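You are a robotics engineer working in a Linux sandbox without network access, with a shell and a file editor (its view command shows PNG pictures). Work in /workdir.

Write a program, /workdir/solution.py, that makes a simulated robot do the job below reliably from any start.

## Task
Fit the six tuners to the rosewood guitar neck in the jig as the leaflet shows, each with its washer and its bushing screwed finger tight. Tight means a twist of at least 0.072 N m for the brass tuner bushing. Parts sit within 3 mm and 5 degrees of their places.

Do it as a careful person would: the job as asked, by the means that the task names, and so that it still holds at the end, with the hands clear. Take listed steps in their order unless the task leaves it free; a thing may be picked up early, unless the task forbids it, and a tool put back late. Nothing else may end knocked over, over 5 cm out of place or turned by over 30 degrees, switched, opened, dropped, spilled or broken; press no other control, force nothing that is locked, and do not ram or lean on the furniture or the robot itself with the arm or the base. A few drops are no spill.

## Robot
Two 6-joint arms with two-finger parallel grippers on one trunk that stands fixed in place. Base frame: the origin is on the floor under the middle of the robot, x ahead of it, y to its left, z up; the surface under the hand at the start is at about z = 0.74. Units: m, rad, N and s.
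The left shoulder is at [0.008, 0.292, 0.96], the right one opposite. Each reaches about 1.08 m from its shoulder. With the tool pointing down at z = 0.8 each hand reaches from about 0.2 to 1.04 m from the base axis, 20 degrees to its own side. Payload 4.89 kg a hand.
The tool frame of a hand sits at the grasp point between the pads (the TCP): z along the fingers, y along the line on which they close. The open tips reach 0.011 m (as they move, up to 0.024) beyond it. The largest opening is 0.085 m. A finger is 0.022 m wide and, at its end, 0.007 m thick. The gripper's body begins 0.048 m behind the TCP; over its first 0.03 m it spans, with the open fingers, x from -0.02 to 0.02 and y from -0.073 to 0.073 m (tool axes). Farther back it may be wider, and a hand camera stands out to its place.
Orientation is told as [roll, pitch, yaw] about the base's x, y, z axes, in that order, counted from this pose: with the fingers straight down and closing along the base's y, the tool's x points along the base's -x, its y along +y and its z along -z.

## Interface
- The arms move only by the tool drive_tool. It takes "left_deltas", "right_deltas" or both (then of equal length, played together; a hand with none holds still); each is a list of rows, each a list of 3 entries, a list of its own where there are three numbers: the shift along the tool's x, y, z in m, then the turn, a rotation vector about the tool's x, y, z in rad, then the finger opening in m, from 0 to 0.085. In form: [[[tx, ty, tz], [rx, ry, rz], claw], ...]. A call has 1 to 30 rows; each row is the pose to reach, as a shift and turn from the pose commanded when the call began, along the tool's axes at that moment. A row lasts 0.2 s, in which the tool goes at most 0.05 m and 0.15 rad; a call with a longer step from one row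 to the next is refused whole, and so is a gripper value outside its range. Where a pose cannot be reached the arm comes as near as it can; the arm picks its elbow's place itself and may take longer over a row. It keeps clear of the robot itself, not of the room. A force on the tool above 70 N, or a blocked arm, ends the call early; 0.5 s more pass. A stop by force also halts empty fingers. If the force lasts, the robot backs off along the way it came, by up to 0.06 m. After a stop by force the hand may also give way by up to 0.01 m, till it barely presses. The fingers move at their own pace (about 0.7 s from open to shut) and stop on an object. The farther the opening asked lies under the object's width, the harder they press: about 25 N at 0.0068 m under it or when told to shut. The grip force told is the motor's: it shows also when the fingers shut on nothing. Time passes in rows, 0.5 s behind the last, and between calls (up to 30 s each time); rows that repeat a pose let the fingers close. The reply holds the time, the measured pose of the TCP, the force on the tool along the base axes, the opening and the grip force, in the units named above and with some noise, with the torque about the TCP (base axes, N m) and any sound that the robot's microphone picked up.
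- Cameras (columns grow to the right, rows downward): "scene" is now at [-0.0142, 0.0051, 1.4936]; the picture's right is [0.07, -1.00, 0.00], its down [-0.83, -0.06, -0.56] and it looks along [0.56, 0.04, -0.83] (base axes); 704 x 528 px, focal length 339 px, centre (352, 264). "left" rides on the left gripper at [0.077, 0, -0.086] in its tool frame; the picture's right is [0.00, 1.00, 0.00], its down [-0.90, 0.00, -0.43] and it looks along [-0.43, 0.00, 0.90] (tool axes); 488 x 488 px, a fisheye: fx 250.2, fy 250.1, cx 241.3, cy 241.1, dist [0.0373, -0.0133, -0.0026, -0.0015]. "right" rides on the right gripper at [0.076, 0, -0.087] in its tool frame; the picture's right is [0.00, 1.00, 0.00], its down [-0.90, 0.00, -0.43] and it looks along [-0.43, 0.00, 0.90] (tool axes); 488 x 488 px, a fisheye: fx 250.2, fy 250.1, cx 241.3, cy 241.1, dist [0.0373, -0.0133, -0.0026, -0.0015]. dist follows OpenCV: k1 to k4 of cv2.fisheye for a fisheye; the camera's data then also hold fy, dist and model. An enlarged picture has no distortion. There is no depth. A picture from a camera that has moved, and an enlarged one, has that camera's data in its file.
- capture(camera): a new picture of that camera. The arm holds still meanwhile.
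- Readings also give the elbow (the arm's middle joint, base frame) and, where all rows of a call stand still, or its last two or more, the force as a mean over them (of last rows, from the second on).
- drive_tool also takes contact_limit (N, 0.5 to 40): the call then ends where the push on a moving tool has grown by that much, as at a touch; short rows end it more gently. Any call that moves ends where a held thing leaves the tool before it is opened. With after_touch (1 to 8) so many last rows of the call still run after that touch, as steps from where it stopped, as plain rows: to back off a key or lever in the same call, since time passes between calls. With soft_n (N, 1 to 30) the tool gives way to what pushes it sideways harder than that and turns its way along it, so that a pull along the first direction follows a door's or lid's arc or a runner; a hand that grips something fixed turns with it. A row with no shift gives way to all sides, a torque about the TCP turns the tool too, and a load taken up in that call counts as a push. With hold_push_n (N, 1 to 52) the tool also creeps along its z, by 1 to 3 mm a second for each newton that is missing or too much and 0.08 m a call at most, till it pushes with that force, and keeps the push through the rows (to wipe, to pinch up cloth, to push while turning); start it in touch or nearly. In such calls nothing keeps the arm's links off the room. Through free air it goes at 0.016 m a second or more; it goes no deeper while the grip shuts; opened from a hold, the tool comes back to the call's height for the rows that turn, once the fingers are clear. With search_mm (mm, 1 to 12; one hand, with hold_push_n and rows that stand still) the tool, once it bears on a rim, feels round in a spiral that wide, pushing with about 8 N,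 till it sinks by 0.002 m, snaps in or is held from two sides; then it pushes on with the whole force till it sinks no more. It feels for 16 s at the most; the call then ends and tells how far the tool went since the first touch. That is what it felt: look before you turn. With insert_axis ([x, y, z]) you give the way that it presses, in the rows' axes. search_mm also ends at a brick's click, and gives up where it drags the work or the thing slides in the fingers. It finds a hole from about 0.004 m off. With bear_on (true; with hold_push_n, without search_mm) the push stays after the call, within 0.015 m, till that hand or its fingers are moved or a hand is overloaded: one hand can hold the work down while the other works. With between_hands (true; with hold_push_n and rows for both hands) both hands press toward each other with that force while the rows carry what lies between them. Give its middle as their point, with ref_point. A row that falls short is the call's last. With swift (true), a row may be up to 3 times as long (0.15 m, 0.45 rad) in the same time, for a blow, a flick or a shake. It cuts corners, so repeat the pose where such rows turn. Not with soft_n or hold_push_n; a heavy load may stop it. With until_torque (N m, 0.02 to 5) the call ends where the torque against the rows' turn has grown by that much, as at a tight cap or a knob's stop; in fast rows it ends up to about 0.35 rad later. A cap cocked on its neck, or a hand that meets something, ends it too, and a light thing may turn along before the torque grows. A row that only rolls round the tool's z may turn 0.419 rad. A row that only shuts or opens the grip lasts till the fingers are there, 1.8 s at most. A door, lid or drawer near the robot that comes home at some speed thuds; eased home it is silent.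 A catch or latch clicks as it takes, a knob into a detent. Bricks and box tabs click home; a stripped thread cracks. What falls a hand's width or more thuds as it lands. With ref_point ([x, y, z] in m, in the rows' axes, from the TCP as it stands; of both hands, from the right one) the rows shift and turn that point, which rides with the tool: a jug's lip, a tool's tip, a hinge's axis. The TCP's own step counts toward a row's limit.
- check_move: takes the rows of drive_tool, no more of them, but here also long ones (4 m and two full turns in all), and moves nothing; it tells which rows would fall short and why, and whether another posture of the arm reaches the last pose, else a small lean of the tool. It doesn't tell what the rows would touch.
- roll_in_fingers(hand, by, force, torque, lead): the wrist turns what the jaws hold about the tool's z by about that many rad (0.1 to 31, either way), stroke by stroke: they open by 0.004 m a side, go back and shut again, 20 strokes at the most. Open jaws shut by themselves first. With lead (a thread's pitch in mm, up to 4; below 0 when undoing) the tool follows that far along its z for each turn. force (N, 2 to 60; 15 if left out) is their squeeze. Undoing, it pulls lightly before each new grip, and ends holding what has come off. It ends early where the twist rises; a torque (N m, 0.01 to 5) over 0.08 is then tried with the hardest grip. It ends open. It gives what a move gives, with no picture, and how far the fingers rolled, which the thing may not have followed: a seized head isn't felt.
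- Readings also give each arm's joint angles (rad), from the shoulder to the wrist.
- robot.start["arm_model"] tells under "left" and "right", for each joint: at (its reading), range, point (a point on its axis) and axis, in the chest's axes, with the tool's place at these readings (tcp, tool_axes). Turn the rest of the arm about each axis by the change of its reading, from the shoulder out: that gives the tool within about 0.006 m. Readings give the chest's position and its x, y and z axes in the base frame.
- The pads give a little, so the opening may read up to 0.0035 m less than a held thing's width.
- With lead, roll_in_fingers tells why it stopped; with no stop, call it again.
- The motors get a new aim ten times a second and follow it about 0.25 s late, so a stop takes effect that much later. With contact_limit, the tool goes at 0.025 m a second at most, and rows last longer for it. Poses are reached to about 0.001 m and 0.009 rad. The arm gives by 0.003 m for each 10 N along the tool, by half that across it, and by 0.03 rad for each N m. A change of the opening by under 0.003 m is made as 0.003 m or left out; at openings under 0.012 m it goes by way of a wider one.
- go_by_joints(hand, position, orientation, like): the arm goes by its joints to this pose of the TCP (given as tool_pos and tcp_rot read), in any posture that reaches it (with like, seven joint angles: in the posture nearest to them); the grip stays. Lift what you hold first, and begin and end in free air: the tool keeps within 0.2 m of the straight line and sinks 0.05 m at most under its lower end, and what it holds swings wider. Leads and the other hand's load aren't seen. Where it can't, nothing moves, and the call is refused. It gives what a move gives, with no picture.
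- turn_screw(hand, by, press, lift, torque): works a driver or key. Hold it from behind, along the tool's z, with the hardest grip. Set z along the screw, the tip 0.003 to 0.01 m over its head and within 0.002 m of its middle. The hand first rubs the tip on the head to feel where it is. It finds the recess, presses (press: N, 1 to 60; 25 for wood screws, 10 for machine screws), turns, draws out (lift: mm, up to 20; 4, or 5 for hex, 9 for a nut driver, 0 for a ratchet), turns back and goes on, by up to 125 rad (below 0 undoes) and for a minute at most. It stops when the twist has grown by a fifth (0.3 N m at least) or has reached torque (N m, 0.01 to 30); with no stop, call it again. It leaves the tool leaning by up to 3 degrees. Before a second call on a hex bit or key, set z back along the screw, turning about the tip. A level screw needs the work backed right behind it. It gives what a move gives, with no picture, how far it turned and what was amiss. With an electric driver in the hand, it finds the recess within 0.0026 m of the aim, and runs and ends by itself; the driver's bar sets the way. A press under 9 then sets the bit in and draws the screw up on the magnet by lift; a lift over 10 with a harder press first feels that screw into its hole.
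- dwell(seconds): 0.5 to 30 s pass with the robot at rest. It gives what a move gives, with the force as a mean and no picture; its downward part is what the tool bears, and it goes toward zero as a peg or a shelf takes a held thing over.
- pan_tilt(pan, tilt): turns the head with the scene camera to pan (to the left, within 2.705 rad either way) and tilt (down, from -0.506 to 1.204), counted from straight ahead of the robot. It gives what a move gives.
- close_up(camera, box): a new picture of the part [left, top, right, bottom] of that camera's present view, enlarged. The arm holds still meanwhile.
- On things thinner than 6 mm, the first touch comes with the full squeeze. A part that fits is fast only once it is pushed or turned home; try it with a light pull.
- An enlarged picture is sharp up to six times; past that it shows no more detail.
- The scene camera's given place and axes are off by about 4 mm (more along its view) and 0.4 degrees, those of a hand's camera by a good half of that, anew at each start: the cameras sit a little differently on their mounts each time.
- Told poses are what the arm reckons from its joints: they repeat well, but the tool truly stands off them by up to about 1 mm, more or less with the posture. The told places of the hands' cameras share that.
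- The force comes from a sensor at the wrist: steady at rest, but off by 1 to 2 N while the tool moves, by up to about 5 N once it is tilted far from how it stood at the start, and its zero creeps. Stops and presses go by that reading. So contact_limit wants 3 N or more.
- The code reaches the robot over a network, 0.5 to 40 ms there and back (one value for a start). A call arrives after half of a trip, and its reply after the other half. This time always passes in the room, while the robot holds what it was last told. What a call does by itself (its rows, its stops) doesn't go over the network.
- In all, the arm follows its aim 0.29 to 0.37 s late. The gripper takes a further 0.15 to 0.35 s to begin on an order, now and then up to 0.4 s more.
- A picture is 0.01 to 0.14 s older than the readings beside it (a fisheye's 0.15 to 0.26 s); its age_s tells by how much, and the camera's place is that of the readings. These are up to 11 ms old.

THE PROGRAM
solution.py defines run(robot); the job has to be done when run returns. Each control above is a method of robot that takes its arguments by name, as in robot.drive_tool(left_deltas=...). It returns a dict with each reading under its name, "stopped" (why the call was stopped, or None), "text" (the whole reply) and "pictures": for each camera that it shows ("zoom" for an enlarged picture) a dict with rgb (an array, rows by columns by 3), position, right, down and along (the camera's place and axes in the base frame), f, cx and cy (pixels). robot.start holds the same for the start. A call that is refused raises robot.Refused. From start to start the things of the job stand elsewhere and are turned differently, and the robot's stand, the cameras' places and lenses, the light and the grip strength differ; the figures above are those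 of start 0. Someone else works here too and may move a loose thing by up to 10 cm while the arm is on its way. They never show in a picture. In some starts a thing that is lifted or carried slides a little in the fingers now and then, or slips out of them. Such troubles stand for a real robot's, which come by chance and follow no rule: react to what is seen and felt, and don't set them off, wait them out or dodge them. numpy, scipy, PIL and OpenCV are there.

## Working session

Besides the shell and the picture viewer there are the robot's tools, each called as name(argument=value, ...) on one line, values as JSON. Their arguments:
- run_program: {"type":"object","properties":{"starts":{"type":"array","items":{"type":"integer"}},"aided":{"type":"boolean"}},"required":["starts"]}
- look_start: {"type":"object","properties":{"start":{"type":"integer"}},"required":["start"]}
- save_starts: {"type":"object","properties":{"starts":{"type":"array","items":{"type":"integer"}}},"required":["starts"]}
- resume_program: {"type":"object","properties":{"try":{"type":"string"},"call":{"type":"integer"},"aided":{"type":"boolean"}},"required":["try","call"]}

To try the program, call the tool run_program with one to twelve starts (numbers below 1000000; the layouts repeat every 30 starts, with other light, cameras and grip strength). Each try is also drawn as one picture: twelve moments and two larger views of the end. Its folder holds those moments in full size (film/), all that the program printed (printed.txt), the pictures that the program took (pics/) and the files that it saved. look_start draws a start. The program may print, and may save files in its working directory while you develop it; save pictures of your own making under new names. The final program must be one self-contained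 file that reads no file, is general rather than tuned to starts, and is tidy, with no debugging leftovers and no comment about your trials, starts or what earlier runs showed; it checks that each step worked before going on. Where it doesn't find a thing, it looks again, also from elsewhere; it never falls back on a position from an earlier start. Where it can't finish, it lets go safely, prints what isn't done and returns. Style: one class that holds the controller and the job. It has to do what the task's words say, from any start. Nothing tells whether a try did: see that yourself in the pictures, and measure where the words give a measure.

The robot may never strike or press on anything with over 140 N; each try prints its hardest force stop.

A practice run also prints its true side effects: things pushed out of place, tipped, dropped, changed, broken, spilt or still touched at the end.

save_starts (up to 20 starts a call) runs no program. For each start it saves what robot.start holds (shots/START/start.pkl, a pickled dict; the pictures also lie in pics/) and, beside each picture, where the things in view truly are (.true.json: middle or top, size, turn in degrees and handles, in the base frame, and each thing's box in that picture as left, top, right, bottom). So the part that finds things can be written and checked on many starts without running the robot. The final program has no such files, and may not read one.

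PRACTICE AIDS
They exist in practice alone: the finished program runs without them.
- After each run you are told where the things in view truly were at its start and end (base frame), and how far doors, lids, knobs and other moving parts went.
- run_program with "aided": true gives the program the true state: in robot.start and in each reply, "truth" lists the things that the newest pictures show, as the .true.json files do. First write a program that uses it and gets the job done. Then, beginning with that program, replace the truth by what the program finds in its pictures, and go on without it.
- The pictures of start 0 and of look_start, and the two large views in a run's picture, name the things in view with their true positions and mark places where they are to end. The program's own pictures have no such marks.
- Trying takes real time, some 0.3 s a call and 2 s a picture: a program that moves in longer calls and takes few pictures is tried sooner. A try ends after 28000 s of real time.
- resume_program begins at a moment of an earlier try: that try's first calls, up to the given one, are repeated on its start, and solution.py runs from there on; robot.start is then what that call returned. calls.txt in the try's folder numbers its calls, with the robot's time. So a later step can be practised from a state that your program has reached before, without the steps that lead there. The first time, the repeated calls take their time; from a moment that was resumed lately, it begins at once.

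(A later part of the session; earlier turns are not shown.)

```bash
cd /workdir && cat src/55_setup.py src/60_handling.py
```

```text
    # ------------------------------------------------------------ getting ready

    def find_jig(self):
        """Find the jig's red plate with the head's camera, then with the left hand's."""
        middle = np.array([0.6, 0.0, self.floor + PLATE_HEIGHT])
        for pan, tilt in ((0, 1.0), (0.4, 0.9), (-0.4, 0.9), (0, 0.7)):
            for hand in (LEFT, RIGHT):
                self.park(hand, middle + [0.4, 0, 0])
            self.call("pan_tilt", pan=pan, tilt=tilt)
            view = make_view(self.call("capture", camera="scene")["pictures"]["scene"])
            for guess in find_shapes(view, [PLATE], middle, (0.4, 0.6))[:2]:
                near = self.look_down(guess.position, 0.28, 0.12)
                found = find_shapes(near, [PLATE], guess.position, 0.11)
                if found and found[0].score > 0.5:
                    self.jig = refine(found[0], [near], (5, 5, 3, 0, 0, 2), (4, 3, 2, 1))
                    return
        raise RuntimeError("the jig is nowhere to be seen")

    def on_mat(self, x, y):
        """The point of the mat at this offset from the jig's plate."""
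        return point_of(self.jig, [x, y, 0]) * [1, 1, 0] + self.floor * UP

    def calibrate_left(self):
        """Fit the left camera's place on its hand, and the jig's place, to views from several sides.
        A light touch on the plate tells its height."""
        self.make_room(LEFT, self.jig.position)
        views = []
        for turned, before, height in ((-90, 65, 70), (-90, 0, 70), (90, 65, 70), (90, 0, 70), (0, 65, 60), (0, 0, 50)):
            point = np.array([before, 0, height]) * MM
            self.travel(LEFT, pose_for(point, self.jig.position, yaw_of(self.jig.axes) + turned * DEG), WIDE)
            views.append(self.look(LEFT, self.jig.position, 0.065))
        self.set_claw({LEFT: 12 * MM})
        if not self.feel_down(LEFT, 0.045, step=MM):
            raise RuntimeError("the jig's plate is not where it was seen")
        level = self.pose(LEFT)[2] - TIP[2]
        self.lift(LEFT, 0.03)

        def scene(x):
            return [(mounted(view, x[:6]), placed(PLATE.holes, [*x[6:8], level], turn(x[8])), view.hand) for view in views]

        guess = [*self.mount[LEFT], *self.jig.position[:2], yaw_of(self.jig.axes)]
        x, shares = fit_outlines([-paintedness(view) for view in views], scene, guess,
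                                 MOUNT_SPREAD + [6 * MM, 6 * MM, DEG], MOUNT_REACHES)
        if np.median(shares) < 0.6:
            raise RuntimeError("the left camera's views of the jig do not agree")
        self.mount[LEFT] = x[:6]
        self.jig = make_thing(PLATE, np.array([*x[6:8], level]), turn(x[8]))
        self.floor = level - PLATE_HEIGHT
        self.note("jig", self.jig.position * 1000, x[8])  #dev

    def calibrate_right(self):
        """Fit the right camera's place on its hand to views of the fingers over the mat."""
        spot = self.on_mat(-0.12, -0.3) + 0.08 * UP
        self.make_room(RIGHT, spot)
        self.travel(RIGHT, pose_for(TIP, spot, self.outward(RIGHT, spot), 20 * DEG))
        views = []
        for opening in (45 * MM, 14 * MM):
            self.set_claw({RIGHT: opening})
            views.append(self.look(RIGHT, spot + 5 * MM * UP, opening / 2 + 14 * MM))

        def scene(x):
            return [(mounted(view, x[:6]), placed(finger_pads(view.opening + x[6]), *view.tool), view.hand[2:])
                    for view in views]

        x, shares = fit_outlines([greyness(view) for view in views], scene, [*self.mount[RIGHT], 0],
                                 MOUNT_SPREAD + [0.3 * MM], MOUNT_REACHES)
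        if np.mean(shares) < 0.5:
            raise RuntimeError("the right camera does not show the fingers clearly")
        self.mount[RIGHT] = x[:6]

    # ------------------------------------------------------------ finding, taking and putting

    def top_of_jig(self):
        return point_of(self.jig, NECK_SEAT) if self.seats else self.jig.position

    def survey(self, family, spot):
        """Look at what lies round a spot, at its height, and remember the loose things of a family."""
        found = filter(self.is_loose, find_shapes(self.look_down(spot, 0.33, 0.15), family, spot, 0.135))
        on_top = spot[2] > self.floor + 20 * MM
        self.seen = [*found, *(thing for thing in self.seen
                               if on_top or not is_among(thing, family) or abs(thing.position - spot).max() > 0.135)]
        self.note("seen", [(t.kind.name, t.position.round(3).tolist(), round(float(t.score), 2)) for t in self.seen])  #dev

    def recall(self, kinds):
        while any(is_among(thing, kinds) for thing in self.seen):
            yield self.seen.pop([is_among(thing, kinds) for thing in self.seen].index(True))

    def candidates(self, kinds, family, tiles):
        """What may be a loose thing of the kinds: after a setback first what has fallen on the jig, then
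        what was seen before, what a look at each tile of the mat shows, and last the rest of the family.
        Each new search looks from other places, since glare can hide a thing."""
        if self.setbacks:
            self.survey(family, self.top_of_jig())
        yield from self.recall(kinds)
        aside = (0, 0, 0.09, -0.09)[self.setbacks % 4]
        for x, y in np.roll(tiles, -(self.setbacks // 2), axis=0):
            self.survey(family, self.on_mat(x, max(y + aside, -0.53)) + kinds[0].rest * UP)
            yield from self.recall(kinds)
        yield from self.recall(family)

    def is_loose(self, thing):
        """False for what is fitted already, and for what was sought at a height that its place does not have."""
        x, y, z = (thing.position - self.jig.position) @ self.jig.axes
        over_jig = abs(x) < (0.045 if self.seats else 0.06) and y < 0.075
        return (thing.kind is NECK or (z > -10 * MM) == over_jig) and not any(
            thing.kind.tint is part.kind.tint and np.linalg.norm((thing.position - part.position)[:2]) < 9 * MM
            for part in self.fitted)

    def match(self, view, kind, spot, half):
        return min(find_shapes(view, [kind], spot, half), default=None,
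                   key=lambda thing: np.linalg.norm(thing.position - spot) - 0.03 * thing.score)

    def find(self, kinds, family, tiles, radius):
        """A loose thing of the kinds as seen from close above, and that view."""
        for guess in self.candidates(kinds, family, tiles):
            view = self.look_down(guess.position, 0.2, radius)
            matches = filter(None, (self.match(view, kind, guess.position, 0.03) for kind in family))
            fits = [refine(thing, [view], (2, 2, 0, 0, 0, 8), (2, 1.5, 1, 0.5)) for thing in matches]
            self.note("close", [(t.kind.name, round(float(t.score), 2)) for t in fits])  #dev
            best = max(filter(self.is_loose, fits), key=lambda fit: fit.score, default=None)
            if best and is_among(best, kinds) and best.score > best.kind.least:
                return best, view
        raise LookupError(f"no loose {kinds[0].name} is to be seen")

    def pinpoint(self, hand, thing, above, kinds):
        """Which of the kinds a thing is, and its place, from a slanted view and the one from above."""
        view = self.look(hand, thing.position + thing.kind.height * UP, 0.035)
        levels = np.r_[self.floor + np.array([-MAT_THICKNESS, 0, thing.kind.rest]), self.top_of_jig()[2]]
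        fits = []
        for again in filter(None, (self.match(view, kind, thing.position, 0.02) for kind in kinds)):
            guess = make_thing(again.kind, crossing((above, thing), (view, again)), thing.axes)
            fits.append(refine(guess, [above, view], (2, 2, 3, 0, 0, 5), (2, 1.5, 1, 0.5, 0.4)))
        self.note("fits", [(t.kind.name, round((t.position[2] - self.floor) * 1000, 1), round(float(t.score), 2)) for t in fits])  #dev
        best = max(fits, key=lambda fit: fit.score + 0.2 * any(abs(levels - fit.position[2]) < 2 * MM), default=None)
        if best is None or best.score < 0.3:
            raise LookupError(f"the {thing.kind.name} has moved")
        level = levels[abs(levels - best.position[2]).argmin()]
        if abs(best.position[2] - level) < 3 * MM:
            ray = best.position + best.kind.height * UP - view.position
            best.position += ray * (level - best.position[2]) / ray[2]
            best = refine(best, [view], (1, 1, 0, 0, 0, 2), (1, 0.5))
        return best

    def in_jig(self, points):
        """Which points lie in the room that the jig, the neck and the tuners take up."""
        x, y, z = ((points - self.jig.position) @ self.jig.axes).T
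        top = self.top_of_jig()[2] - self.jig.position[2] - 4 * MM
        keys = (abs(x) < 62 * MM) & (abs(y) < 60 * MM) & (abs(z - 4 * MM) < 9 * MM)
        taken = (z < top) & (y < 0.09) & (abs(x) < 44 * MM) | keys & bool(self.seats)
        for part in self.fitted:
            taken |= (np.linalg.norm((points - part.position)[:, :2], axis=1) < 8 * MM) & (z < 36 * MM)
        return taken

    def clutter(self, thing, view):
        """A plan of how far each point round a small thing is from what stands higher than its ground."""
        own = silhouette(view, placed(thing.kind.solid, thing.position, thing.axes)).astype(np.float32)
        tints = np.dstack([greenness(view), np.maximum(brassiness(view), silveriness(view)), own])
        plan, grid = plan_view(view, tints, thing.position + 4 * MM * UP, 0.04, 0.5 * MM)
        green, metal, own = np.moveaxis(plan, -1, 0)
        others = 1 - cv2.dilate(own, np.ones((9, 9), np.uint8))
        if thing.position[2] > self.floor + 20 * MM:
            raised_ground = 0
        elif np.average(green, weights=cv2.dilate(own, np.ones((15, 15), np.uint8)) * others) < 0.5:
            raised_ground = green
        else:
            raised_ground = ndimage.white_tophat(1 - np.pad(green, 20, "edge"), 36)[20:-20, 20:-20]
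        taken = (np.maximum(raised_ground, metal) * others > 0.5).astype(np.uint8)
        taken = cv2.morphologyEx(taken, cv2.MORPH_OPEN, np.ones((4, 4), np.uint8))
        away, within = (cv2.distanceTransform(mask, cv2.DIST_L2, 5) for mask in (1 - taken, taken))
        return (np.minimum(away, 20) - within) * 0.5 * MM, grid

    def grasp_pose(self, hand, thing, grasp):
        spot = point_of(thing, grasp.point)
        return pose_for(grasp.at, spot, self.wrist_yaw(hand, spot, yaw_of(thing.axes) + grasp.turned), grasp.pitch)

    def hindrance(self, hand, thing, grasp, clutter):
        """How much the arm's reach, the jig and the thing's neighbours speak against a grasp."""
        pose = self.grasp_pose(hand, thing, grasp)
        if not 0.27 < self.distance(hand, wrist_of(pose)) < 0.92:
            return np.inf
        fingers, links = placed(hand_points(grasp.opening), pose[:3], tool_axes(pose))
        cost = 20 * self.in_jig(np.vstack([fingers, links])).sum() ** 0.25
        cost += 2 * max(abs(pose[3] - self.outward(hand, pose[:3])) - 2.3, 0)
        low = fingers[fingers[:, 2] < thing.position[2] + 13 * MM]
        if clutter and len(low):
            distances, grid = clutter
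            gaps = ndimage.map_coordinates(distances, (low - grid[0, 0])[:, :2].T / (0.5 * MM), order=1, mode="nearest")
            cost += 1.5 * max(2.5 - gaps.min() / MM, 0) + 30 * np.mean(gaps < 0)
        return cost

    def choose(self, thing, options, clutter=None):
        """The hand, the left if it can, and the best grasp of those that options gives with their costs."""
        for hand in (LEFT, RIGHT):
            self.make_room(hand, thing.position)
            rated = [(cost + self.hindrance(hand, thing, grasp, clutter) + 2 * self.setbacks * self.dice.random(), grasp)
                     for cost, grasp in options]
            rated = sorted((pair for pair in rated if np.isfinite(pair[0])), key=lambda pair: pair[0])
            self.note("grasps", hand, [(round(c, 1), round(g.turned / DEG), round(g.pitch / DEG), round(g.at[0] * 1000)) for c, g in rated[:4]])  #dev
            for _, grasp in rated[:12]:
                pose = self.grasp_pose(hand, thing, grasp)
                if self.route(hand, raised(pose, grasp.hover), raised(pose, -0.012)):
                    return hand, grasp
        raise LookupError(f"the {thing.kind.name} is out of reach")

    def hover(self, hand, thing, grasp, opening=None):
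        self.make_room(hand, thing.position)
        self.travel(hand, raised(self.grasp_pose(hand, thing, grasp), grasp.hover), opening or grasp.opening)

    def take(self, hand, thing, grasp):
        """Come down on a thing, grip it and lift it; returns its pose in the tool's frame,
        with the thing centred and squared by the fingers."""
        pose = self.grasp_pose(hand, thing, grasp)
        if self.claw[hand] != grasp.opening:
            self.set_claw({hand: grasp.opening})
        self.move(hand, raised(pose, grasp.hover))
        if self.feel_down(hand, grasp.hover, step=3 * MM):
            if self.pose(hand)[2] > pose[2] + grasp.slack:
                raise LookupError(f"something is in the way of the {thing.kind.name}")
            if thing.kind is not WASHER:
                self.lift(hand, MM)
        held = self.to_tool(hand, make_thing(thing.kind, thing.position, turn(pose[3] - grasp.turned)))
        held.position[1] -= point_of(held, grasp.point)[1]
        self.set_claw({hand: 0.0})
        self.taken_at[hand] = self.aim[hand]
        self.check_grip(hand, grasp)
        self.lift(hand, grasp.hover, step=0.02, hold=2)
        self.check_grip(hand, grasp)
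        return held

    def carry(self, hand, pose):
        """Take a small part along the front of the jig rather than over the neck, where it could get lost."""
        (x, y, _), (_, far, _) = (np.array([self.aim[hand], pose])[:, :3] - self.jig.position) @ self.jig.axes
        corner = np.r_[self.on_mat(-0.095, min(far, 0.09)) + CLEAR * UP, pose[3:]]
        if x < -0.04 and y < -0.07 < far and self.route(hand, corner):
            self.travel(hand, corner)
        self.travel(hand, pose)

    def check_grip(self, hand, grasp):
        if not grasp.width - 3.5 * MM < self.width(hand) < grasp.width + 2.5 * MM:
            raise LookupError("the fingers do not hold the part")

    def to_tool(self, hand, thing):
        pose = self.pose(hand)
        axes = tool_axes(pose)
        return make_thing(thing.kind, (thing.position - pose[:3]) @ axes, axes.T @ thing.axes, thing.score)

    def from_tool(self, hand, held):
        pose = self.pose(hand)
        axes = tool_axes(pose)
        return make_thing(held.kind, pose[:3] + axes @ held.position, axes @ held.axes, held.score)

    def in_hand(self, hand, held, radius, spread=(1.5, 0.5, 0.3, 0.3, 1, 3)):
        """The pose of a held thing in the tool's frame, as the camera sees it now."""
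        thing = self.from_tool(hand, held)
        view = self.look(hand, point_of(thing, np.vstack(held.kind.edged).mean(0)), radius)
        return self.to_tool(hand, refine(thing, [view], spread, (3, 2, 1, 0.5, 0.4), view.tool[1]))

    def carrying_pose(self, held, position, axes, near_yaw):
        """The tool pose that gives a held thing this position and these axes."""
        tool = axes @ held.axes.T
        return make_pose(position - tool @ held.position, tool, near_yaw)

    def thread_on(self, hand, point, top, depth, push):
        """Let the ring whose lower end is at a point of the tool's frame down over the top of a post.
        Where it meets the top, try beside it."""
        for miss in [np.zeros(3), *ring(0.8 * MM, 0, 5), *ring(1.6 * MM, 0, 8)]:
            self.settle(hand, point, top + miss + 2 * MM * UP)
            self.feel_down(hand, depth + 2 * MM, push)
            pose = self.pose(hand)
            sunk = top[2] - pose[2] - tool_axes(pose)[2] @ point
            self.note("sunk", sunk * 1000, miss * 1000)  #dev
            if sunk > 6 * MM:
                return
            self.lift(hand, sunk + 3 * MM)
        raise LookupError("the part does not go over the post")

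    def release(self, hand, opening, height):
        self.set_claw({hand: opening})
        self.lift(hand, height, step=0.02)

    def put_down(self, hand, held, grasp, spot, yaw, pitch):
        """Set a held thing down on a spot with the tool at this yaw and pitch, and remember it there."""
        pose = pose_for(held.position, spot, yaw, pitch)
        points = np.vstack(placed(held.kind.solid, held.position, held.axes) + finger_pads(grasp.width))
        lowest = pose[2] + (points @ tool_axes(pose)[2]).min()
        self.make_room(hand, spot)
        self.carry(hand, raised(pose, spot[2] - lowest + 12 * MM))
        self.feel_down(hand, 24 * MM, step=2 * MM)
        self.seen.insert(0, make_thing(held.kind, spot, np.eye(3)))
        self.release(hand, grasp.opening, grasp.hover)

    def free_spot(self, near, room):
        """The point of the mat nearest to a wish that has this much bare mat all round it."""
        view = self.look_down(near, 0.33, 0.16)
        bare, grid = plan_view(view, greenness(view), near, 0.15, 2 * MM)
        clear = cv2.distanceTransform(np.pad(bare > 0.5, 1).astype(np.uint8), cv2.DIST_L2, 5)[1:-1, 1:-1] * 2 * MM
        cramped = np.maximum(0, 0.33 - np.linalg.norm((grid - self.base[LEFT])[..., :2], axis=-1))
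        cost = np.linalg.norm(grid - near, axis=-1) + 30 * np.maximum(0, room - clear) + 10 * cramped
        return grid[np.unravel_index(cost.argmin(), cost.shape)]
```

```bash
cd /workdir && cat src/65_tuners.py src/70_neck.py src/75_washers.py src/80_bushings.py src/85_job.py src/90_run.py; cat x.py; cat build.py
```

```text
    # ------------------------------------------------------------ the tuners

    def tuner_grasps(self, tuner):
        """By the body, to set it in; failing that by the post, to bring it to a better place."""
        by_body = make_grasp([0, 0, 5.5 * MM], 0.0 if tuner.kind is BASS else np.pi, 0, 26 * MM, 19.5 * MM, 40 * MM)
        by_post = [make_grasp(tuner.kind.post - 2 * MM * UP, turned * DEG, pitch * DEG, 20 * MM, 6 * MM, 35 * MM)
                   for pitch in (0, 20, 32) for turned in range(0, 360, 30)]
        return [(4.0 * self.setbacks, by_body)] + [(7 + 2 * grasp.pitch, grasp) for grasp in by_post]

    def toppled_grasps(self, tuner):
        """By the post with its tip toward the camera, to stand it up; failing that any way, to move it."""
        post = tuner.kind.post * [1, 1, 0] + [7 * MM, 0, 3 * MM]
        key = np.r_[tuner.kind.key[:2], max(tuner.kind.key[2] - 8 * MM, 3 * MM)]
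        return [((turned != 180 or pitch > 0) * 10 + abs(pitch + 20) / 15,
                 make_grasp(point + abs(pitch) / 8 * MM * UP, turned * DEG, pitch * DEG, 18 * MM, 5.5 * MM,
                            45 * MM, slack=4.5 * MM))
                for point, turned in ((post, 180), (post, 0), (key, 90), (key, 270)) for pitch in (-20, 0, 22)]

    def fit_tuner(self, place):
        kind, turned = (BASS, 0.0) if POCKETS[place][0] < 0 else (TREBLE, np.pi)
        goal = make_thing(kind, point_of(self.jig, POCKETS[place] - POCKET_DEPTH * UP), self.jig.axes @ turn(turned))
        if not (self.setbacks and self.tuner_sits(goal)):
            tuner, above = self.find([kind, *TOPPLED], TUNERS, TUNER_TILES, 0.05)
            toppled = tuner.kind is not kind
            options = self.toppled_grasps(tuner) if toppled else self.tuner_grasps(tuner)
            hand, grasp = self.choose(tuner, options, self.clutter(tuner, above))
            nearer = hand == RIGHT or grasp.width < 10 * MM
            spot = self.free_spot(self.on_mat(0, 0.13), 45 * MM) if nearer else None
            self.hover(hand, tuner, grasp, 60 * MM)
            held = self.take(hand, self.pinpoint(hand, tuner, above, TOPPLED if toppled else [kind]), grasp)
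            if nearer:
                righting = toppled and hand == LEFT and grasp.turned == np.pi and grasp.pitch <= 0
                lean = (90 * DEG, 60 * DEG) if righting else (self.outward(hand, spot), grasp.pitch)
                self.put_down(hand, held, grasp, spot, *lean)
                return False
            self.set_tuner(held, grasp, goal)
            if not self.tuner_sits(goal):
                raise LookupError(f"the {kind.name} does not sit in its pocket")
        self.fitted.append(goal)

    def set_tuner(self, held, grasp, goal):
        over = goal.position + (POCKET_DEPTH + 2 * MM) * UP
        self.travel(LEFT, self.carrying_pose(held, over + 10 * MM * UP, goal.axes, 0.0))
        self.check_grip(LEFT, grasp)
        held = self.in_hand(LEFT, held, 0.03)
        self.note("held", held.position * 1000, held.score)  #dev
        self.move(LEFT, self.carrying_pose(held, over, goal.axes, 0.0), hold=2)
        self.settle(LEFT, held.position, over)
        self.feel_down(LEFT, POCKET_DEPTH + 4 * MM)
        self.note("depth", (self.from_tool(LEFT, held).position - goal.position) * 1000)  #dev
        self.release(LEFT, grasp.opening, 45 * MM)

    def tuner_sits(self, goal):
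        views = self.look_round(goal.position + 9 * MM * UP, 40 * MM, 40 * MM, 0.035)
        tuner = refine(goal, views, (2, 2, 2, 0, 0, 4), (4, 3, 2, 1, 0.5))
        self.note("seated", (tuner.position - goal.position) * 1000, wrap(yaw_of(tuner.axes) - yaw_of(goal.axes)) / DEG, tuner.score)  #dev
        return abs(tuner.position - goal.position).max() < 1.8 * MM and tuner.score > 0.4

    # ------------------------------------------------------------ the neck

    def lower_neck(self):
        neck, above = self.find([NECK], [NECK], NECK_TILES, 0.075)
        neck = refine(neck, [above], (1, 1, 2, 0, 0, 1), (1, 0.5, 0.4))
        grasps = {}
        for hand, (along, width) in NECK_GRIPS.items():
            turned = -90 * DEG if hand == LEFT else 90 * DEG
            grasps[hand] = make_grasp([0, along, -15 * MM], turned, 0, width + 16 * MM, width, 45 * MM)
            self.travel(hand, raised(self.grasp_pose(hand, neck, grasps[hand]), 45 * MM), grasps[hand].opening)
        view = self.look(LEFT, neck.position, 0.06)
        neck = refine(neck, [above, view], (2, 2, 2, 0, 0, 1), (2, 1, 0.5, 0.4))
        self.note("neck", neck.position * 1000, yaw_of(neck.axes), neck.score)  #dev
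        if neck.score < 0.5:
            raise LookupError("the neck has moved")
        poses = {hand: self.grasp_pose(hand, neck, grasp) for hand, grasp in grasps.items()}
        if not self.drive(poses, step=4 * MM, contact_limit=4):
            raise LookupError("something is in the way of the neck")
        self.set_claw({LEFT: 0.0, RIGHT: 0.0})
        self.taken_at.update(poses)
        for hand, grasp in grasps.items():
            self.check_grip(hand, grasp)
        held = self.to_tool(LEFT, neck)
        seat = make_thing(NECK, point_of(self.jig, NECK_SEAT), self.jig.axes)
        over = make_thing(NECK, seat.position + 33 * MM * UP, seat.axes)
        self.carry_neck(neck, make_thing(NECK, neck.position + (over.position - neck.position + 8 * MM) * UP, neck.axes))
        self.carry_neck(self.from_tool(LEFT, held), make_thing(NECK, over.position + 8 * MM * UP, over.axes))
        for _ in range(4):
            neck = self.from_tool(LEFT, held)
            view = self.look(LEFT, point_of(neck, [0, -0.022, 0]), 0.04)
            neck = refine(neck, [view], (2, 2, 2, 0.3, 1, 0.5), (3, 2, 1, 0.5, 0.4))
            held = self.to_tool(LEFT, neck)
            miss = neck.position - over.position
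            self.note("neck miss", miss * 1000, Rotation.from_matrix(neck.axes @ over.axes.T).as_rotvec() * 1000, neck.score)  #dev
            if np.linalg.norm(miss[:2]) < 0.6 * MM and abs(miss[2]) < 2 * MM:
                break
            self.carry_neck(neck, over)
        self.press_neck_home(held, seat)
        self.set_claw({hand: grasp.opening for hand, grasp in grasps.items()})
        self.drive({hand: raised(self.aim[hand], 0.05) for hand in grasps}, step=0.02)

    def press_neck_home(self, held, seat):
        """Let the neck down; where it hangs on a post or a collar, ease it to the side and try again."""
        for miss in [*ring(MM, 0, 4), *ring(1.5 * MM, 0, 4) @ turn(45 * DEG)]:
            height = self.from_tool(LEFT, held).position[2] - seat.position[2]
            self.drive({hand: raised(aim, -height - 5 * MM) for hand, aim in self.aim.items()},
                       step=1.5 * MM, contact_limit=8)
            neck = self.from_tool(LEFT, held)
            self.note("neck down", (neck.position - seat.position) * 1000)  #dev
            if neck.position[2] - seat.position[2] < 3 * MM:
                return
            self.carry_neck(neck, make_thing(NECK, np.r_[(seat.position + miss)[:2], neck.position[2] + 3 * MM], seat.axes))
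        raise RuntimeError("the neck does not go down over the posts")

    def check_neck(self):
        """Feel that the headstock lies on the tuners, and see that a post stands in each of its holes."""
        face = point_of(self.jig, NECK_SEAT)
        self.make_room(LEFT, face)
        self.travel(LEFT, pose_for(TIP, point_of(self.jig, NECK_SEAT + [0, 22 * MM, 20 * MM]), yaw_of(self.jig.axes)), 12 * MM)
        self.feel_down(LEFT, 25 * MM, step=MM)
        height = self.pose(LEFT)[2] - TIP[2] - face[2]
        self.lift(LEFT, 0.03)
        view = self.look_down(face, 0.19, 0.06)
        seats = [make_thing(SEAT, point_of(self.jig, NECK_SEAT + hole), np.eye(3)) for hole in HOLES]
        found = [refine(seat, [view], (1.5, 1.5, 0, 0, 0, 0), (2, 1, 0.5)) for seat in seats]
        self.note("neck check", height * 1000, [(((f.position - s.position) * 1000).round(1)[:2].tolist(), round(float(f.score), 2)) for f, s in zip(found, seats)])  #dev
        if abs(height) > 2.5 * MM or np.median([seat.score for seat in found]) < 0.4:
            raise RuntimeError("the neck does not lie on the tuners")
        self.seats = [seat.position for seat in seats]

    def carry_neck(self, neck, goal):
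        """Move both hands so that the neck between them goes from one pose to another, kept level."""
        turned = wrap(yaw_of(goal.axes) - yaw_of(neck.axes))
        goals = {hand: np.r_[goal.position + turn(turned) @ (aim[:3] - neck.position), aim[3:] + [turned, 0, 0]]
                 for hand, aim in self.aim.items()}
        if not self.drive(goals, step=0.015, hold=3):
            raise RuntimeError("the neck was stopped on its way")

    # ------------------------------------------------------------ the washers

    def washer_grasps(self):
        """By the rim, best across the rail and with the hand upright."""
        return [(abs(np.cos(turned)) + 8 * pitch,
                 make_grasp([0, 0, 1.7 * MM], turned, pitch, 21 * MM, 14.5 * MM, slack=3.5 * MM,
                            at=TIP - np.array([6.3 * bool(pitch), 0, 4.7]) * MM))
                for pitch in np.radians([0, 15, 28]) for turned in np.radians(range(0, 360, 15))]

    def fit_washer(self, place):
        seat = self.seats[place]
        if not (self.setbacks and self.washer_lies(seat, self.look_down(seat, 0.17, 0.015))):
            washer, above = self.find([WASHER], [WASHER], FRONT_TILES, 0.04)
            washer.axes = self.jig.axes
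            hand, grasp = self.choose(washer, self.washer_grasps(), self.clutter(washer, above))
            spot = self.free_spot(self.on_mat(-0.11, -0.13), 22 * MM) if hand == RIGHT else None
            self.hover(hand, washer, grasp)
            held = self.take(hand, self.pinpoint(hand, washer, above, [WASHER]), grasp)
            if hand == RIGHT:
                self.put_down(hand, held, grasp, spot, self.outward(hand, spot), grasp.pitch)
                return False
            self.set_washer(held, grasp, seat)
            if not self.washer_lies(seat, self.look(LEFT, seat, 0.015)):
                raise LookupError("the washer does not lie round its post")
        self.fitted.append(make_thing(WASHER, seat, np.eye(3)))

    def set_washer(self, held, grasp, seat):
        yaw = self.outward(LEFT, seat)
        self.carry(LEFT, pose_for(held.position, seat + 35 * MM * UP, yaw, grasp.pitch))
        self.check_grip(LEFT, grasp)
        was = held.position  #dev
        held = self.in_hand(LEFT, held, 0.015)
        self.note("held", was * 1000, held.position * 1000, held.score)  #dev
        hole = refine(make_thing(SEAT, seat, np.eye(3)), [self.look(LEFT, seat, 0.015)],
                      (1.5, 1.5, 0, 0, 0, 0), (2, 1, 0.5, 0.4))
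        self.note("seat", (hole.position - seat) * 1000, hole.score)  #dev
        top = hole.position + POST_HEIGHT * UP
        self.move(LEFT, pose_for(held.position, top + 2 * MM * UP, yaw, grasp.pitch), hold=2)
        self.thread_on(LEFT, held.position, top, POST_HEIGHT + 3 * MM, 3)
        self.release(LEFT, grasp.opening, 30 * MM)

    def washer_lies(self, seat, view):
        washer = refine(make_thing(WASHER, seat, np.eye(3)), [view], (1.5, 1.5, 0, 0, 0, 0), (3, 2, 1, 0.5))
        self.note("washer", (washer.position - seat) * 1000, washer.score)  #dev
        return washer.score > 0.4 and np.linalg.norm(washer.position - seat) < 2.8 * MM

    # ------------------------------------------------------------ the bushings

    def bushing_grasps(self, bushing):
        """Best square on it, with the middle of upright fingers; else askew, with their corners, or leaning."""
        lying = is_among(bushing, LYING)
        places = [(0, TIP + np.array([shift, 0, -5]) * MM) for shift in (-9, -7, -5, 0, 5, 7, 9)]
        places += [(pitch * DEG, pad_corner(pitch * DEG, 5.3 * MM)) for pitch in (18, 30, 42)]
        options = []
        for turned in range(0, 360, 15):
            askew = abs((turned + 45) % 90 - 45) if lying else abs(turned % 60 - 30)
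            endwise = lying and (turned + 45) % 180 >= 90
            point = [-4.5 * MM * (endwise or lying and askew > 20), 0, 6 * MM]
            for pitch, at in places:
                cost = 4 * pitch if pitch else (at[0] / (8 * MM)) ** 4 + 0.1 * abs(at[0] + 5 * MM * (not lying)) / MM
                grasp = make_grasp(point, turned * DEG, pitch, (19 + askew / 15) * MM, 14 * MM, at=at, slack=4.5 * MM)
                options.append((cost + askew / 15 + 0.5 * endwise, grasp))
        return options

    def lay_ready(self, bushing, above):
        """Bring a bushing a step nearer to lying on free mat with its head toward the left."""
        hand, grasp = self.choose(bushing, self.bushing_grasps(bushing), self.clutter(bushing, above))
        if hand == RIGHT:
            spot = self.free_spot(self.on_mat(-0.11, -0.13), 22 * MM)
        else:
            spot = self.staging = self.free_spot(self.on_mat(0, 0.15), 45 * MM)
        self.hover(hand, bushing, grasp)
        bushing = self.pinpoint(hand, bushing, above, LYING if is_among(bushing, LYING) else STANDING)
        held = self.take(hand, bushing, grasp)
        yaw, pitch = self.outward(hand, spot), grasp.pitch
        if hand == LEFT and not pitch:
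            if is_among(bushing, LYING):
                yaw = self.wrist_yaw(hand, spot, (1 + round(grasp.turned / (90 * DEG))) * 90 * DEG)
            else:
                yaw, pitch = 90 * DEG, 72 * DEG
        self.put_down(hand, held, grasp, spot, yaw, pitch)

    def fit_bushing(self, place):
        seat = self.seats[place]
        if not (self.setbacks and self.bushing_on(seat)):
            bushing, above = self.find(BUSHINGS, BUSHINGS, FRONT_TILES, 0.04)
            if (self.staging is None or np.linalg.norm(bushing.position - self.staging) > 0.025
                    or not is_among(bushing, LYING) or abs(wrap(yaw_of(bushing.axes) - 90 * DEG)) > 25 * DEG):
                self.lay_ready(bushing, above)
                return False
            self.set_bushing(bushing, above, seat)
            if not self.bushing_on(seat):
                raise LookupError("the bushing does not stand on its post")
        self.screw_down(seat)
        self.fitted.append(make_thing(UPRIGHT, seat, np.eye(3)))

    def set_bushing(self, bushing, above, seat):
        """Take a lying bushing with the hand leaning, swing it upright and let it down over a post."""
        self.travel(LEFT, pose_for(TIP, bushing.position + 30 * MM * UP, 0.0), 19 * MM)
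        bushing = self.pinpoint(LEFT, bushing, above, LYING)
        grasp = make_grasp(bushing.kind.head, np.pi, -45 * DEG, 19 * MM, 14 * MM, at=pad_corner(-45 * DEG, 5.5 * MM))
        self.hover(LEFT, bushing, grasp)
        held = self.take(LEFT, bushing, grasp)
        held = make_thing(HEAD, point_of(held, held.kind.head), held.axes @ held.kind.frame)
        upright = self.jig.axes @ turn(-90 * DEG)
        top = seat + POST_HEIGHT * UP
        pose = self.carrying_pose(held, top, upright, 90 * DEG)
        pose[:3] = top - tool_axes(pose) @ BETWEEN_FINGERS
        self.lift(LEFT, 0.06)
        self.travel(LEFT, pose)
        self.check_grip(LEFT, grasp)
        top = find_circles(self.look(LEFT, top, 0.012), top, [2.2 * MM, 3 * MM], 2.5 * MM)
        self.note("top", (top - seat) * 1000)  #dev
        face = point_of(self.from_tool(LEFT, held), HEAD_HEIGHT / 2 * UP)
        bore = find_circles(self.look(LEFT, face, 0.012), face, [3.2 * MM, 3.45 * MM], 3 * MM)
        self.note("bore", (bore - face) * 1000)  #dev
        end = self.to_tool(LEFT, make_thing(HEAD, bore - (HEAD_HEIGHT + THREAD_LENGTH) * UP, upright))
        self.move(LEFT, self.carrying_pose(end, top + 2 * MM * UP, upright, 90 * DEG), hold=2)
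        self.thread_on(LEFT, end.position, top, 10 * MM, 6)
        self.release(LEFT, grasp.opening, 30 * MM)

    def bushing_on(self, seat):
        """The head of the bushing on a post as two views show it, or None."""
        views = self.look_round(seat + 8 * MM * UP, 21 * MM, 22 * MM, 0.016)
        guesses = [make_thing(HEAD, seat + height * MM * UP, turn(yaw * DEG)) for height in (4, 8, 12) for yaw in (0, 30)]
        head = max((refine(guess, views, (1, 1, 3, 1, 1, 15), (3, 2, 1, 0.5, 0.4)) for guess in guesses),
                   key=lambda head: head.score)
        self.note("head", (head.position - seat) * 1000, yaw_of(head.axes) / DEG, head.score)  #dev
        return head if head.score > 0.4 and np.linalg.norm((head.position - seat)[:2]) < 2.5 * MM else None

    def reach_round(self, axis, yaw):
        """Put the open fingers round a bushing's head, with their tips just over the washer."""
        tips = axis + 3.5 * MM * UP
        self.travel(LEFT, pose_for(TIP, tips, yaw), 22 * MM)
        self.settle(LEFT, TIP, tips)

    def roll(self, angle, torque):
        """Turn a bushing in the fingers, stroke by stroke; True if its twist stopped them."""
        reply = self.call("roll_in_fingers", hand=LEFT, by=angle, force=15, torque=torque,
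                          lead=np.sign(angle) * THREAD_PITCH_MM)
        self.aim[LEFT], self.claw[LEFT] = self.pose(LEFT), self.width(LEFT)
        return "twist" in (reply["stopped"] or "")

    def screw_down(self, axis):
        """Run a bushing down its thread until its head meets the washer, and tighten it."""
        for _ in range(4):
            self.reach_round(axis, self.aim[LEFT][3])
            if self.roll(11.8, 0.1):
                break
        self.release(LEFT, 22 * MM, 26 * MM)
        head = self.bushing_on(axis)
        if head is None or head.position[2] - axis[2] > WASHER_TOP + HEAD_HEIGHT / 2 + 1.2 * MM:
            raise LookupError("the bushing's head is not down on its washer")
        self.snug(axis, yaw_of(head.axes) + 30 * DEG)

    def snug(self, axis, flats):
        """With the fingers on the head's flats, turn it on by small steps till the wrist feels twice
        the twist that is needed, or the fingers ride up the corners with less."""
        self.reach_round(axis, self.wrist_yaw(LEFT, axis, flats, 60 * DEG))
        zero = np.mean([self.call("dwell", seconds=0.5)["left_moment"][2] for _ in range(3)])
        self.set_claw({LEFT: 0.0})
        twists = [0.0]
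        while len(twists) < 20 and min(twists[-2:]) < 2 * TIGHT:
            self.move(LEFT, self.aim[LEFT] - [0, 0, 0, 5 * DEG, 0, 0])
            twists.append(self.now["left_moment"][2] - zero)
        self.note("twists", np.round(twists, 3))  #dev
        self.release(LEFT, 22 * MM, 26 * MM)
        if sorted(twists)[-2] < 1.4 * TIGHT:
            raise LookupError("the bushing is not tight")

    # ------------------------------------------------------------ the job

    def let_go(self):
        """Put back what the hands still hold, open them and lift them clear."""
        shut = [hand for hand in (LEFT, RIGHT) if self.claw[hand] == 0]
        holding = [hand for hand in self.taken_at if self.width(hand) > 3 * MM]
        if any(np.linalg.norm(self.aim[hand] - self.taken_at[hand]) > 3 * MM for hand in holding):
            for poses in (self.aim, self.taken_at):
                self.drive({hand: raised(poses[hand], self.floor + CLEAR - poses[hand][2]) for hand in holding}, step=0.02)
            self.drive({hand: self.taken_at[hand] for hand in holding}, step=4 * MM, contact_limit=4)
        if shut:
            self.set_claw({hand: min(max(self.width(hand) + 10 * MM, 22 * MM), WIDE) for hand in shut})
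        for hand, aim in list(self.aim.items()):
            if aim[2] < self.floor + 0.1:
                self.drive({hand: raised(aim, self.floor + CLEAR - aim[2])}, step=0.02)

    def insist(self, step, *place):
        """Repeat a step until it is done. A step gives False when it has made headway but is not done yet."""
        if (step.__name__, place) in self.done: return  #dev
        self.setbacks = 0
        for _ in range(20):
            self.checkpoint((step.__name__, place))  #dev
            try:
                if step(*place) is not False:
                    self.done.append((step.__name__, place))  #dev
                    return
                self.setbacks = 0
            except (LookupError, RuntimeError, self.robot.Refused) as trouble:
                self.note("TROUBLE", trouble)  #dev
                print("trouble", _calls, step.__name__, place, trouble)  #dev
                self.let_go()
                self.setbacks += 1
                if self.setbacks == 6:
                    raise RuntimeError(str(trouble)) from trouble
        raise RuntimeError("the step makes no headway")

    def work(self):
        steps = [("finding the jig", self.find_jig), ("measuring the jig", self.calibrate_left),
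                 ("measuring the right camera", self.calibrate_right)]
        steps += [(f"tuner {place + 1}", self.fit_tuner, place) for place in range(6)]
        steps += [("lowering the neck", self.lower_neck), ("checking the neck", self.check_neck)]
        steps += [(f"washer {place + 1}", self.fit_washer, place) for place in range(6)]
        steps += [(f"bushing {place + 1}", self.fit_bushing, place) for place in range(6)]
        try:
            while steps:
                self.insist(*steps[0][1:])
                steps.pop(0)
            print("All six tuners are fitted, each with its washer and its bushing tight.")
        except RuntimeError as trouble:
            print(f"Stopped because {trouble}. Not done: {', '.join(step[0] for step in steps)}.")
        self.let_go()
        for hand in (LEFT, RIGHT):
            self.drive({hand: raised(self.aim[hand], 1.08 - self.aim[hand][2])})
        self.checkpoint("end")  #dev


def run(robot):
    TunerFitter(robot).work()
def topple(job):
    rng = np.random.default_rng(int(job.robot.start['right_tool_pos'][0] * 1e4))
    for place in range(6):
        kind = BASS if place < 3 else TREBLE
        try:
            tuner, above = job.find([kind], TUNERS, TUNER_TILES, 0.05)
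            opts = [(rng.random() * 3 + 5 * g.pitch, g) for _, g in job.tuner_grasps(tuner)[1:] if round(g.turned / DEG) % 90 == 0]
            hand, grasp = job.choose(tuner, opts)
            spot = job.free_spot(job.on_mat(rng.uniform(-.14, .1), rng.uniform(.1, .2)), 45 * MM)
            job.hover(hand, tuner, grasp, 60 * MM)
            held = job.take(hand, job.pinpoint(hand, tuner, above, [kind]), grasp)
            pose = pose_for(held.position, spot + 0.06 * UP, job.outward(hand, spot) + rng.uniform(-1.3, 1.3), 65 * DEG + grasp.pitch * .5)
            job.travel(hand, pose); job.release(hand, 30 * MM, 0.06)
            job.seen = [make_thing(TOPPLED[0], spot, np.eye(3))]
            print('dropped', _calls)
        except (LookupError, RuntimeError) as e:
            print('exp', _calls, e); job.let_go()
        try: job.insist(job.fit_tuner, place); print('fitted', place, _calls)
        except RuntimeError as e: print('FAILED', place, e)
def edge_x(view, spot):
    green, grid = plan_view(view, greenness(view), spot, (0.03, 0.025), 0.1 * MM)
    return grid[int(np.percentile((green > 0.5).argmax(0), 35)), 0, 0]
def flat(job):
    rng = np.random.default_rng(int(job.robot.start['right_tool_pos'][0] * 1e4))
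    f = open('flat.txt', 'w'); hand = LEFT; pos = None; k = 0
    def tru(pos):
        t = [t['centre'] for t in job.now.get('truth', []) if 'washer' in t['name'] and np.linalg.norm((t['centre'] - pos)[:2]) < .025]
        return np.round(np.array(t[0]) * 1000) if t else None
    def see(pos):
        job.travel(hand, pose_for(TIP, pos + 0.025 * UP, 0), 40 * MM)
        v = job.look(hand, pos, 0.03); t = job.match(v, WASHER, pos, 0.025)
        if t is None: return None, v
        return refine(t, [v], (2, 2, 0, 0, 0, 0), (2, 1, 0.5)).position, v
    for n in range(14):
      try:
        if pos is None:
            job.fitted.append(make_thing(WASHER, np.zeros(3), np.eye(3))); job.seen = []
            spot = job.free_spot(job.on_mat(-0.14, -0.12), 0.025)
            k += 1
            if k > 5: return
            v = job.look_down(job.on_mat(-0.093, -0.159 - 0.044 * k), 0.2, 0.04); washer = job.match(v, WASHER, job.on_mat(-0.093, -0.159 - 0.044 * k) + .008 * UP, 0.02)
            washer.axes = job.jig.axes
            _, grasp = job.choose(washer, job.washer_grasps(), job.clutter(washer, v))
            job.hover(hand, washer, grasp)
            held = job.take(hand, job.pinpoint(hand, washer, v, [WASHER]), grasp)
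            job.put_down(hand, held, grasp, spot, 0, 0); pos = spot
        inset, gap, yaw, push, deep = rng.choice([1.5, 2.2, 3]) * MM, rng.choice([.4, .9, 1.5]) * MM, rng.choice([0, -np.pi]), rng.choice([3, 6]), rng.choice([4.5, 6]) * MM
        log = []
        for _ in range(4):
            pos, v = see(pos)
            if pos is None: break
            ex = edge_x(v, np.r_[max(pos[0] - 0.02, job.on_mat(-0.165, 0)[0]), pos[1:]] if 0 else np.r_[job.on_mat(-0.165, 0)[0], pos[1:]])
            way = ex + inset - pos[0]; log.append(round(-way * 1000, 1))
            if abs(way) < 0.6 * MM or _ == 3: break
            if way < -0.012: way += 0.005
            job.travel(hand, pose_for(TIP, pos + 0.008 * UP, 0), 3 * MM)
            job.feel_down(hand, 0.012, step=MM)
            job.drive({hand: job.aim[hand] + [way, 0, 0, 0, 0, 0]}, step=0.004, hold=2, hold_push_n=int(push))
            job.aim[hand][2] = job.pose(hand)[2]
            job.lift(hand, 0.015, step=0.004); pos = pos + [way, 0, 0]
        if pos is None: print('lost', log, file=f, flush=True); continue
        t0 = tru(pos)
        tips = np.r_[ex - gap - 11 * MM, pos[1], job.floor - deep]
        yaw = job.wrist_yaw(hand, tips, yaw)
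        job.travel(hand, pose_for(TIP, tips + 0.012 * UP, yaw), 21 * MM); job.settle(hand, TIP, tips + 0.012 * UP)
        touch = job.feel_down(hand, 0.012, step=1.5 * MM); z = job.pose(hand)[2] - TIP[2] - job.floor
        held = job.to_tool(hand, make_thing(WASHER, pos, np.eye(3)))
        job.set_claw({hand: 0.0}); w0 = job.width(hand)
        job.drive({hand: raised(job.aim[hand], 0.03)}, step=0.02, hold=2); job.call('dwell', seconds=3); w1 = job.width(hand)
        ok = w1 > 0.01; ih = job.in_hand(hand, held, 0.015) if ok else None
        job.look(hand, pos, 0.03)
        print(_calls[0], 'inset', round((pos[0] - ex) * 1000, 1), 'gap', gap * 1000, 'yaw', round(yaw, 2), 'push', push, log, 'touch', int(touch), round(z * 1000, 1), 'w', round(w0 * 1000, 1), round(w1 * 1000, 1), 'OK' if ok else 'no', t0, tru(pos),
              (np.round((ih.position - held.position) * 1000, 1), round(ih.score, 2)) if ok else '', file=f, flush=True)
        if ok:
            pos = np.r_[ex + rng.uniform(0.015, 0.035), pos[1], job.floor]
            job.put_down(hand, held, make_grasp([0, 0, 0], 0, 0, 21 * MM, 14.5 * MM), pos, yaw, 0)
        else:
            job.set_claw({hand: 21 * MM}); t = tru(pos)
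            if t is None or t[2] < 746: pos = None
      except (LookupError, RuntimeError) as e:
        print('exp', _calls, e, file=f, flush=True); job.let_go(); pos = None
def _MAIN(job):
    job.insist(job.find_jig); job.insist(job.calibrate_left)
    if round(job.robot.start['right_tool_pos'][0], 3) in WASH: flat(job)
    else: job.insist(job.calibrate_right); topple(job)
WASH = [0.64, 0.679, 0.558, 0.47]
"""build.py [final | state-file] [extra.py]"""
import sys,glob,base64,re
src=''.join(open(f).read() for f in sorted(glob.glob('/workdir/src/*.py')))
a=sys.argv[1:]
if a[:1]==['final']:
    out=''.join(l for l in src.splitlines(True) if not l.rstrip().endswith('#dev'))
else:
    st=[x for x in a if x.endswith('.state')]; ex=[x for x in a if x.endswith('.py')]
    out=src+open('/workdir/devtail.py').read()+'_STATE=%r\n'%(base64.b64encode(open(st[0],'rb').read()).decode() if st else '')+''.join(open(x).read() for x in ex)
compile(out,'solution.py','exec'); open('/workdir/solution.py','w').write(out); print(len(out.splitlines()),'lines')
```

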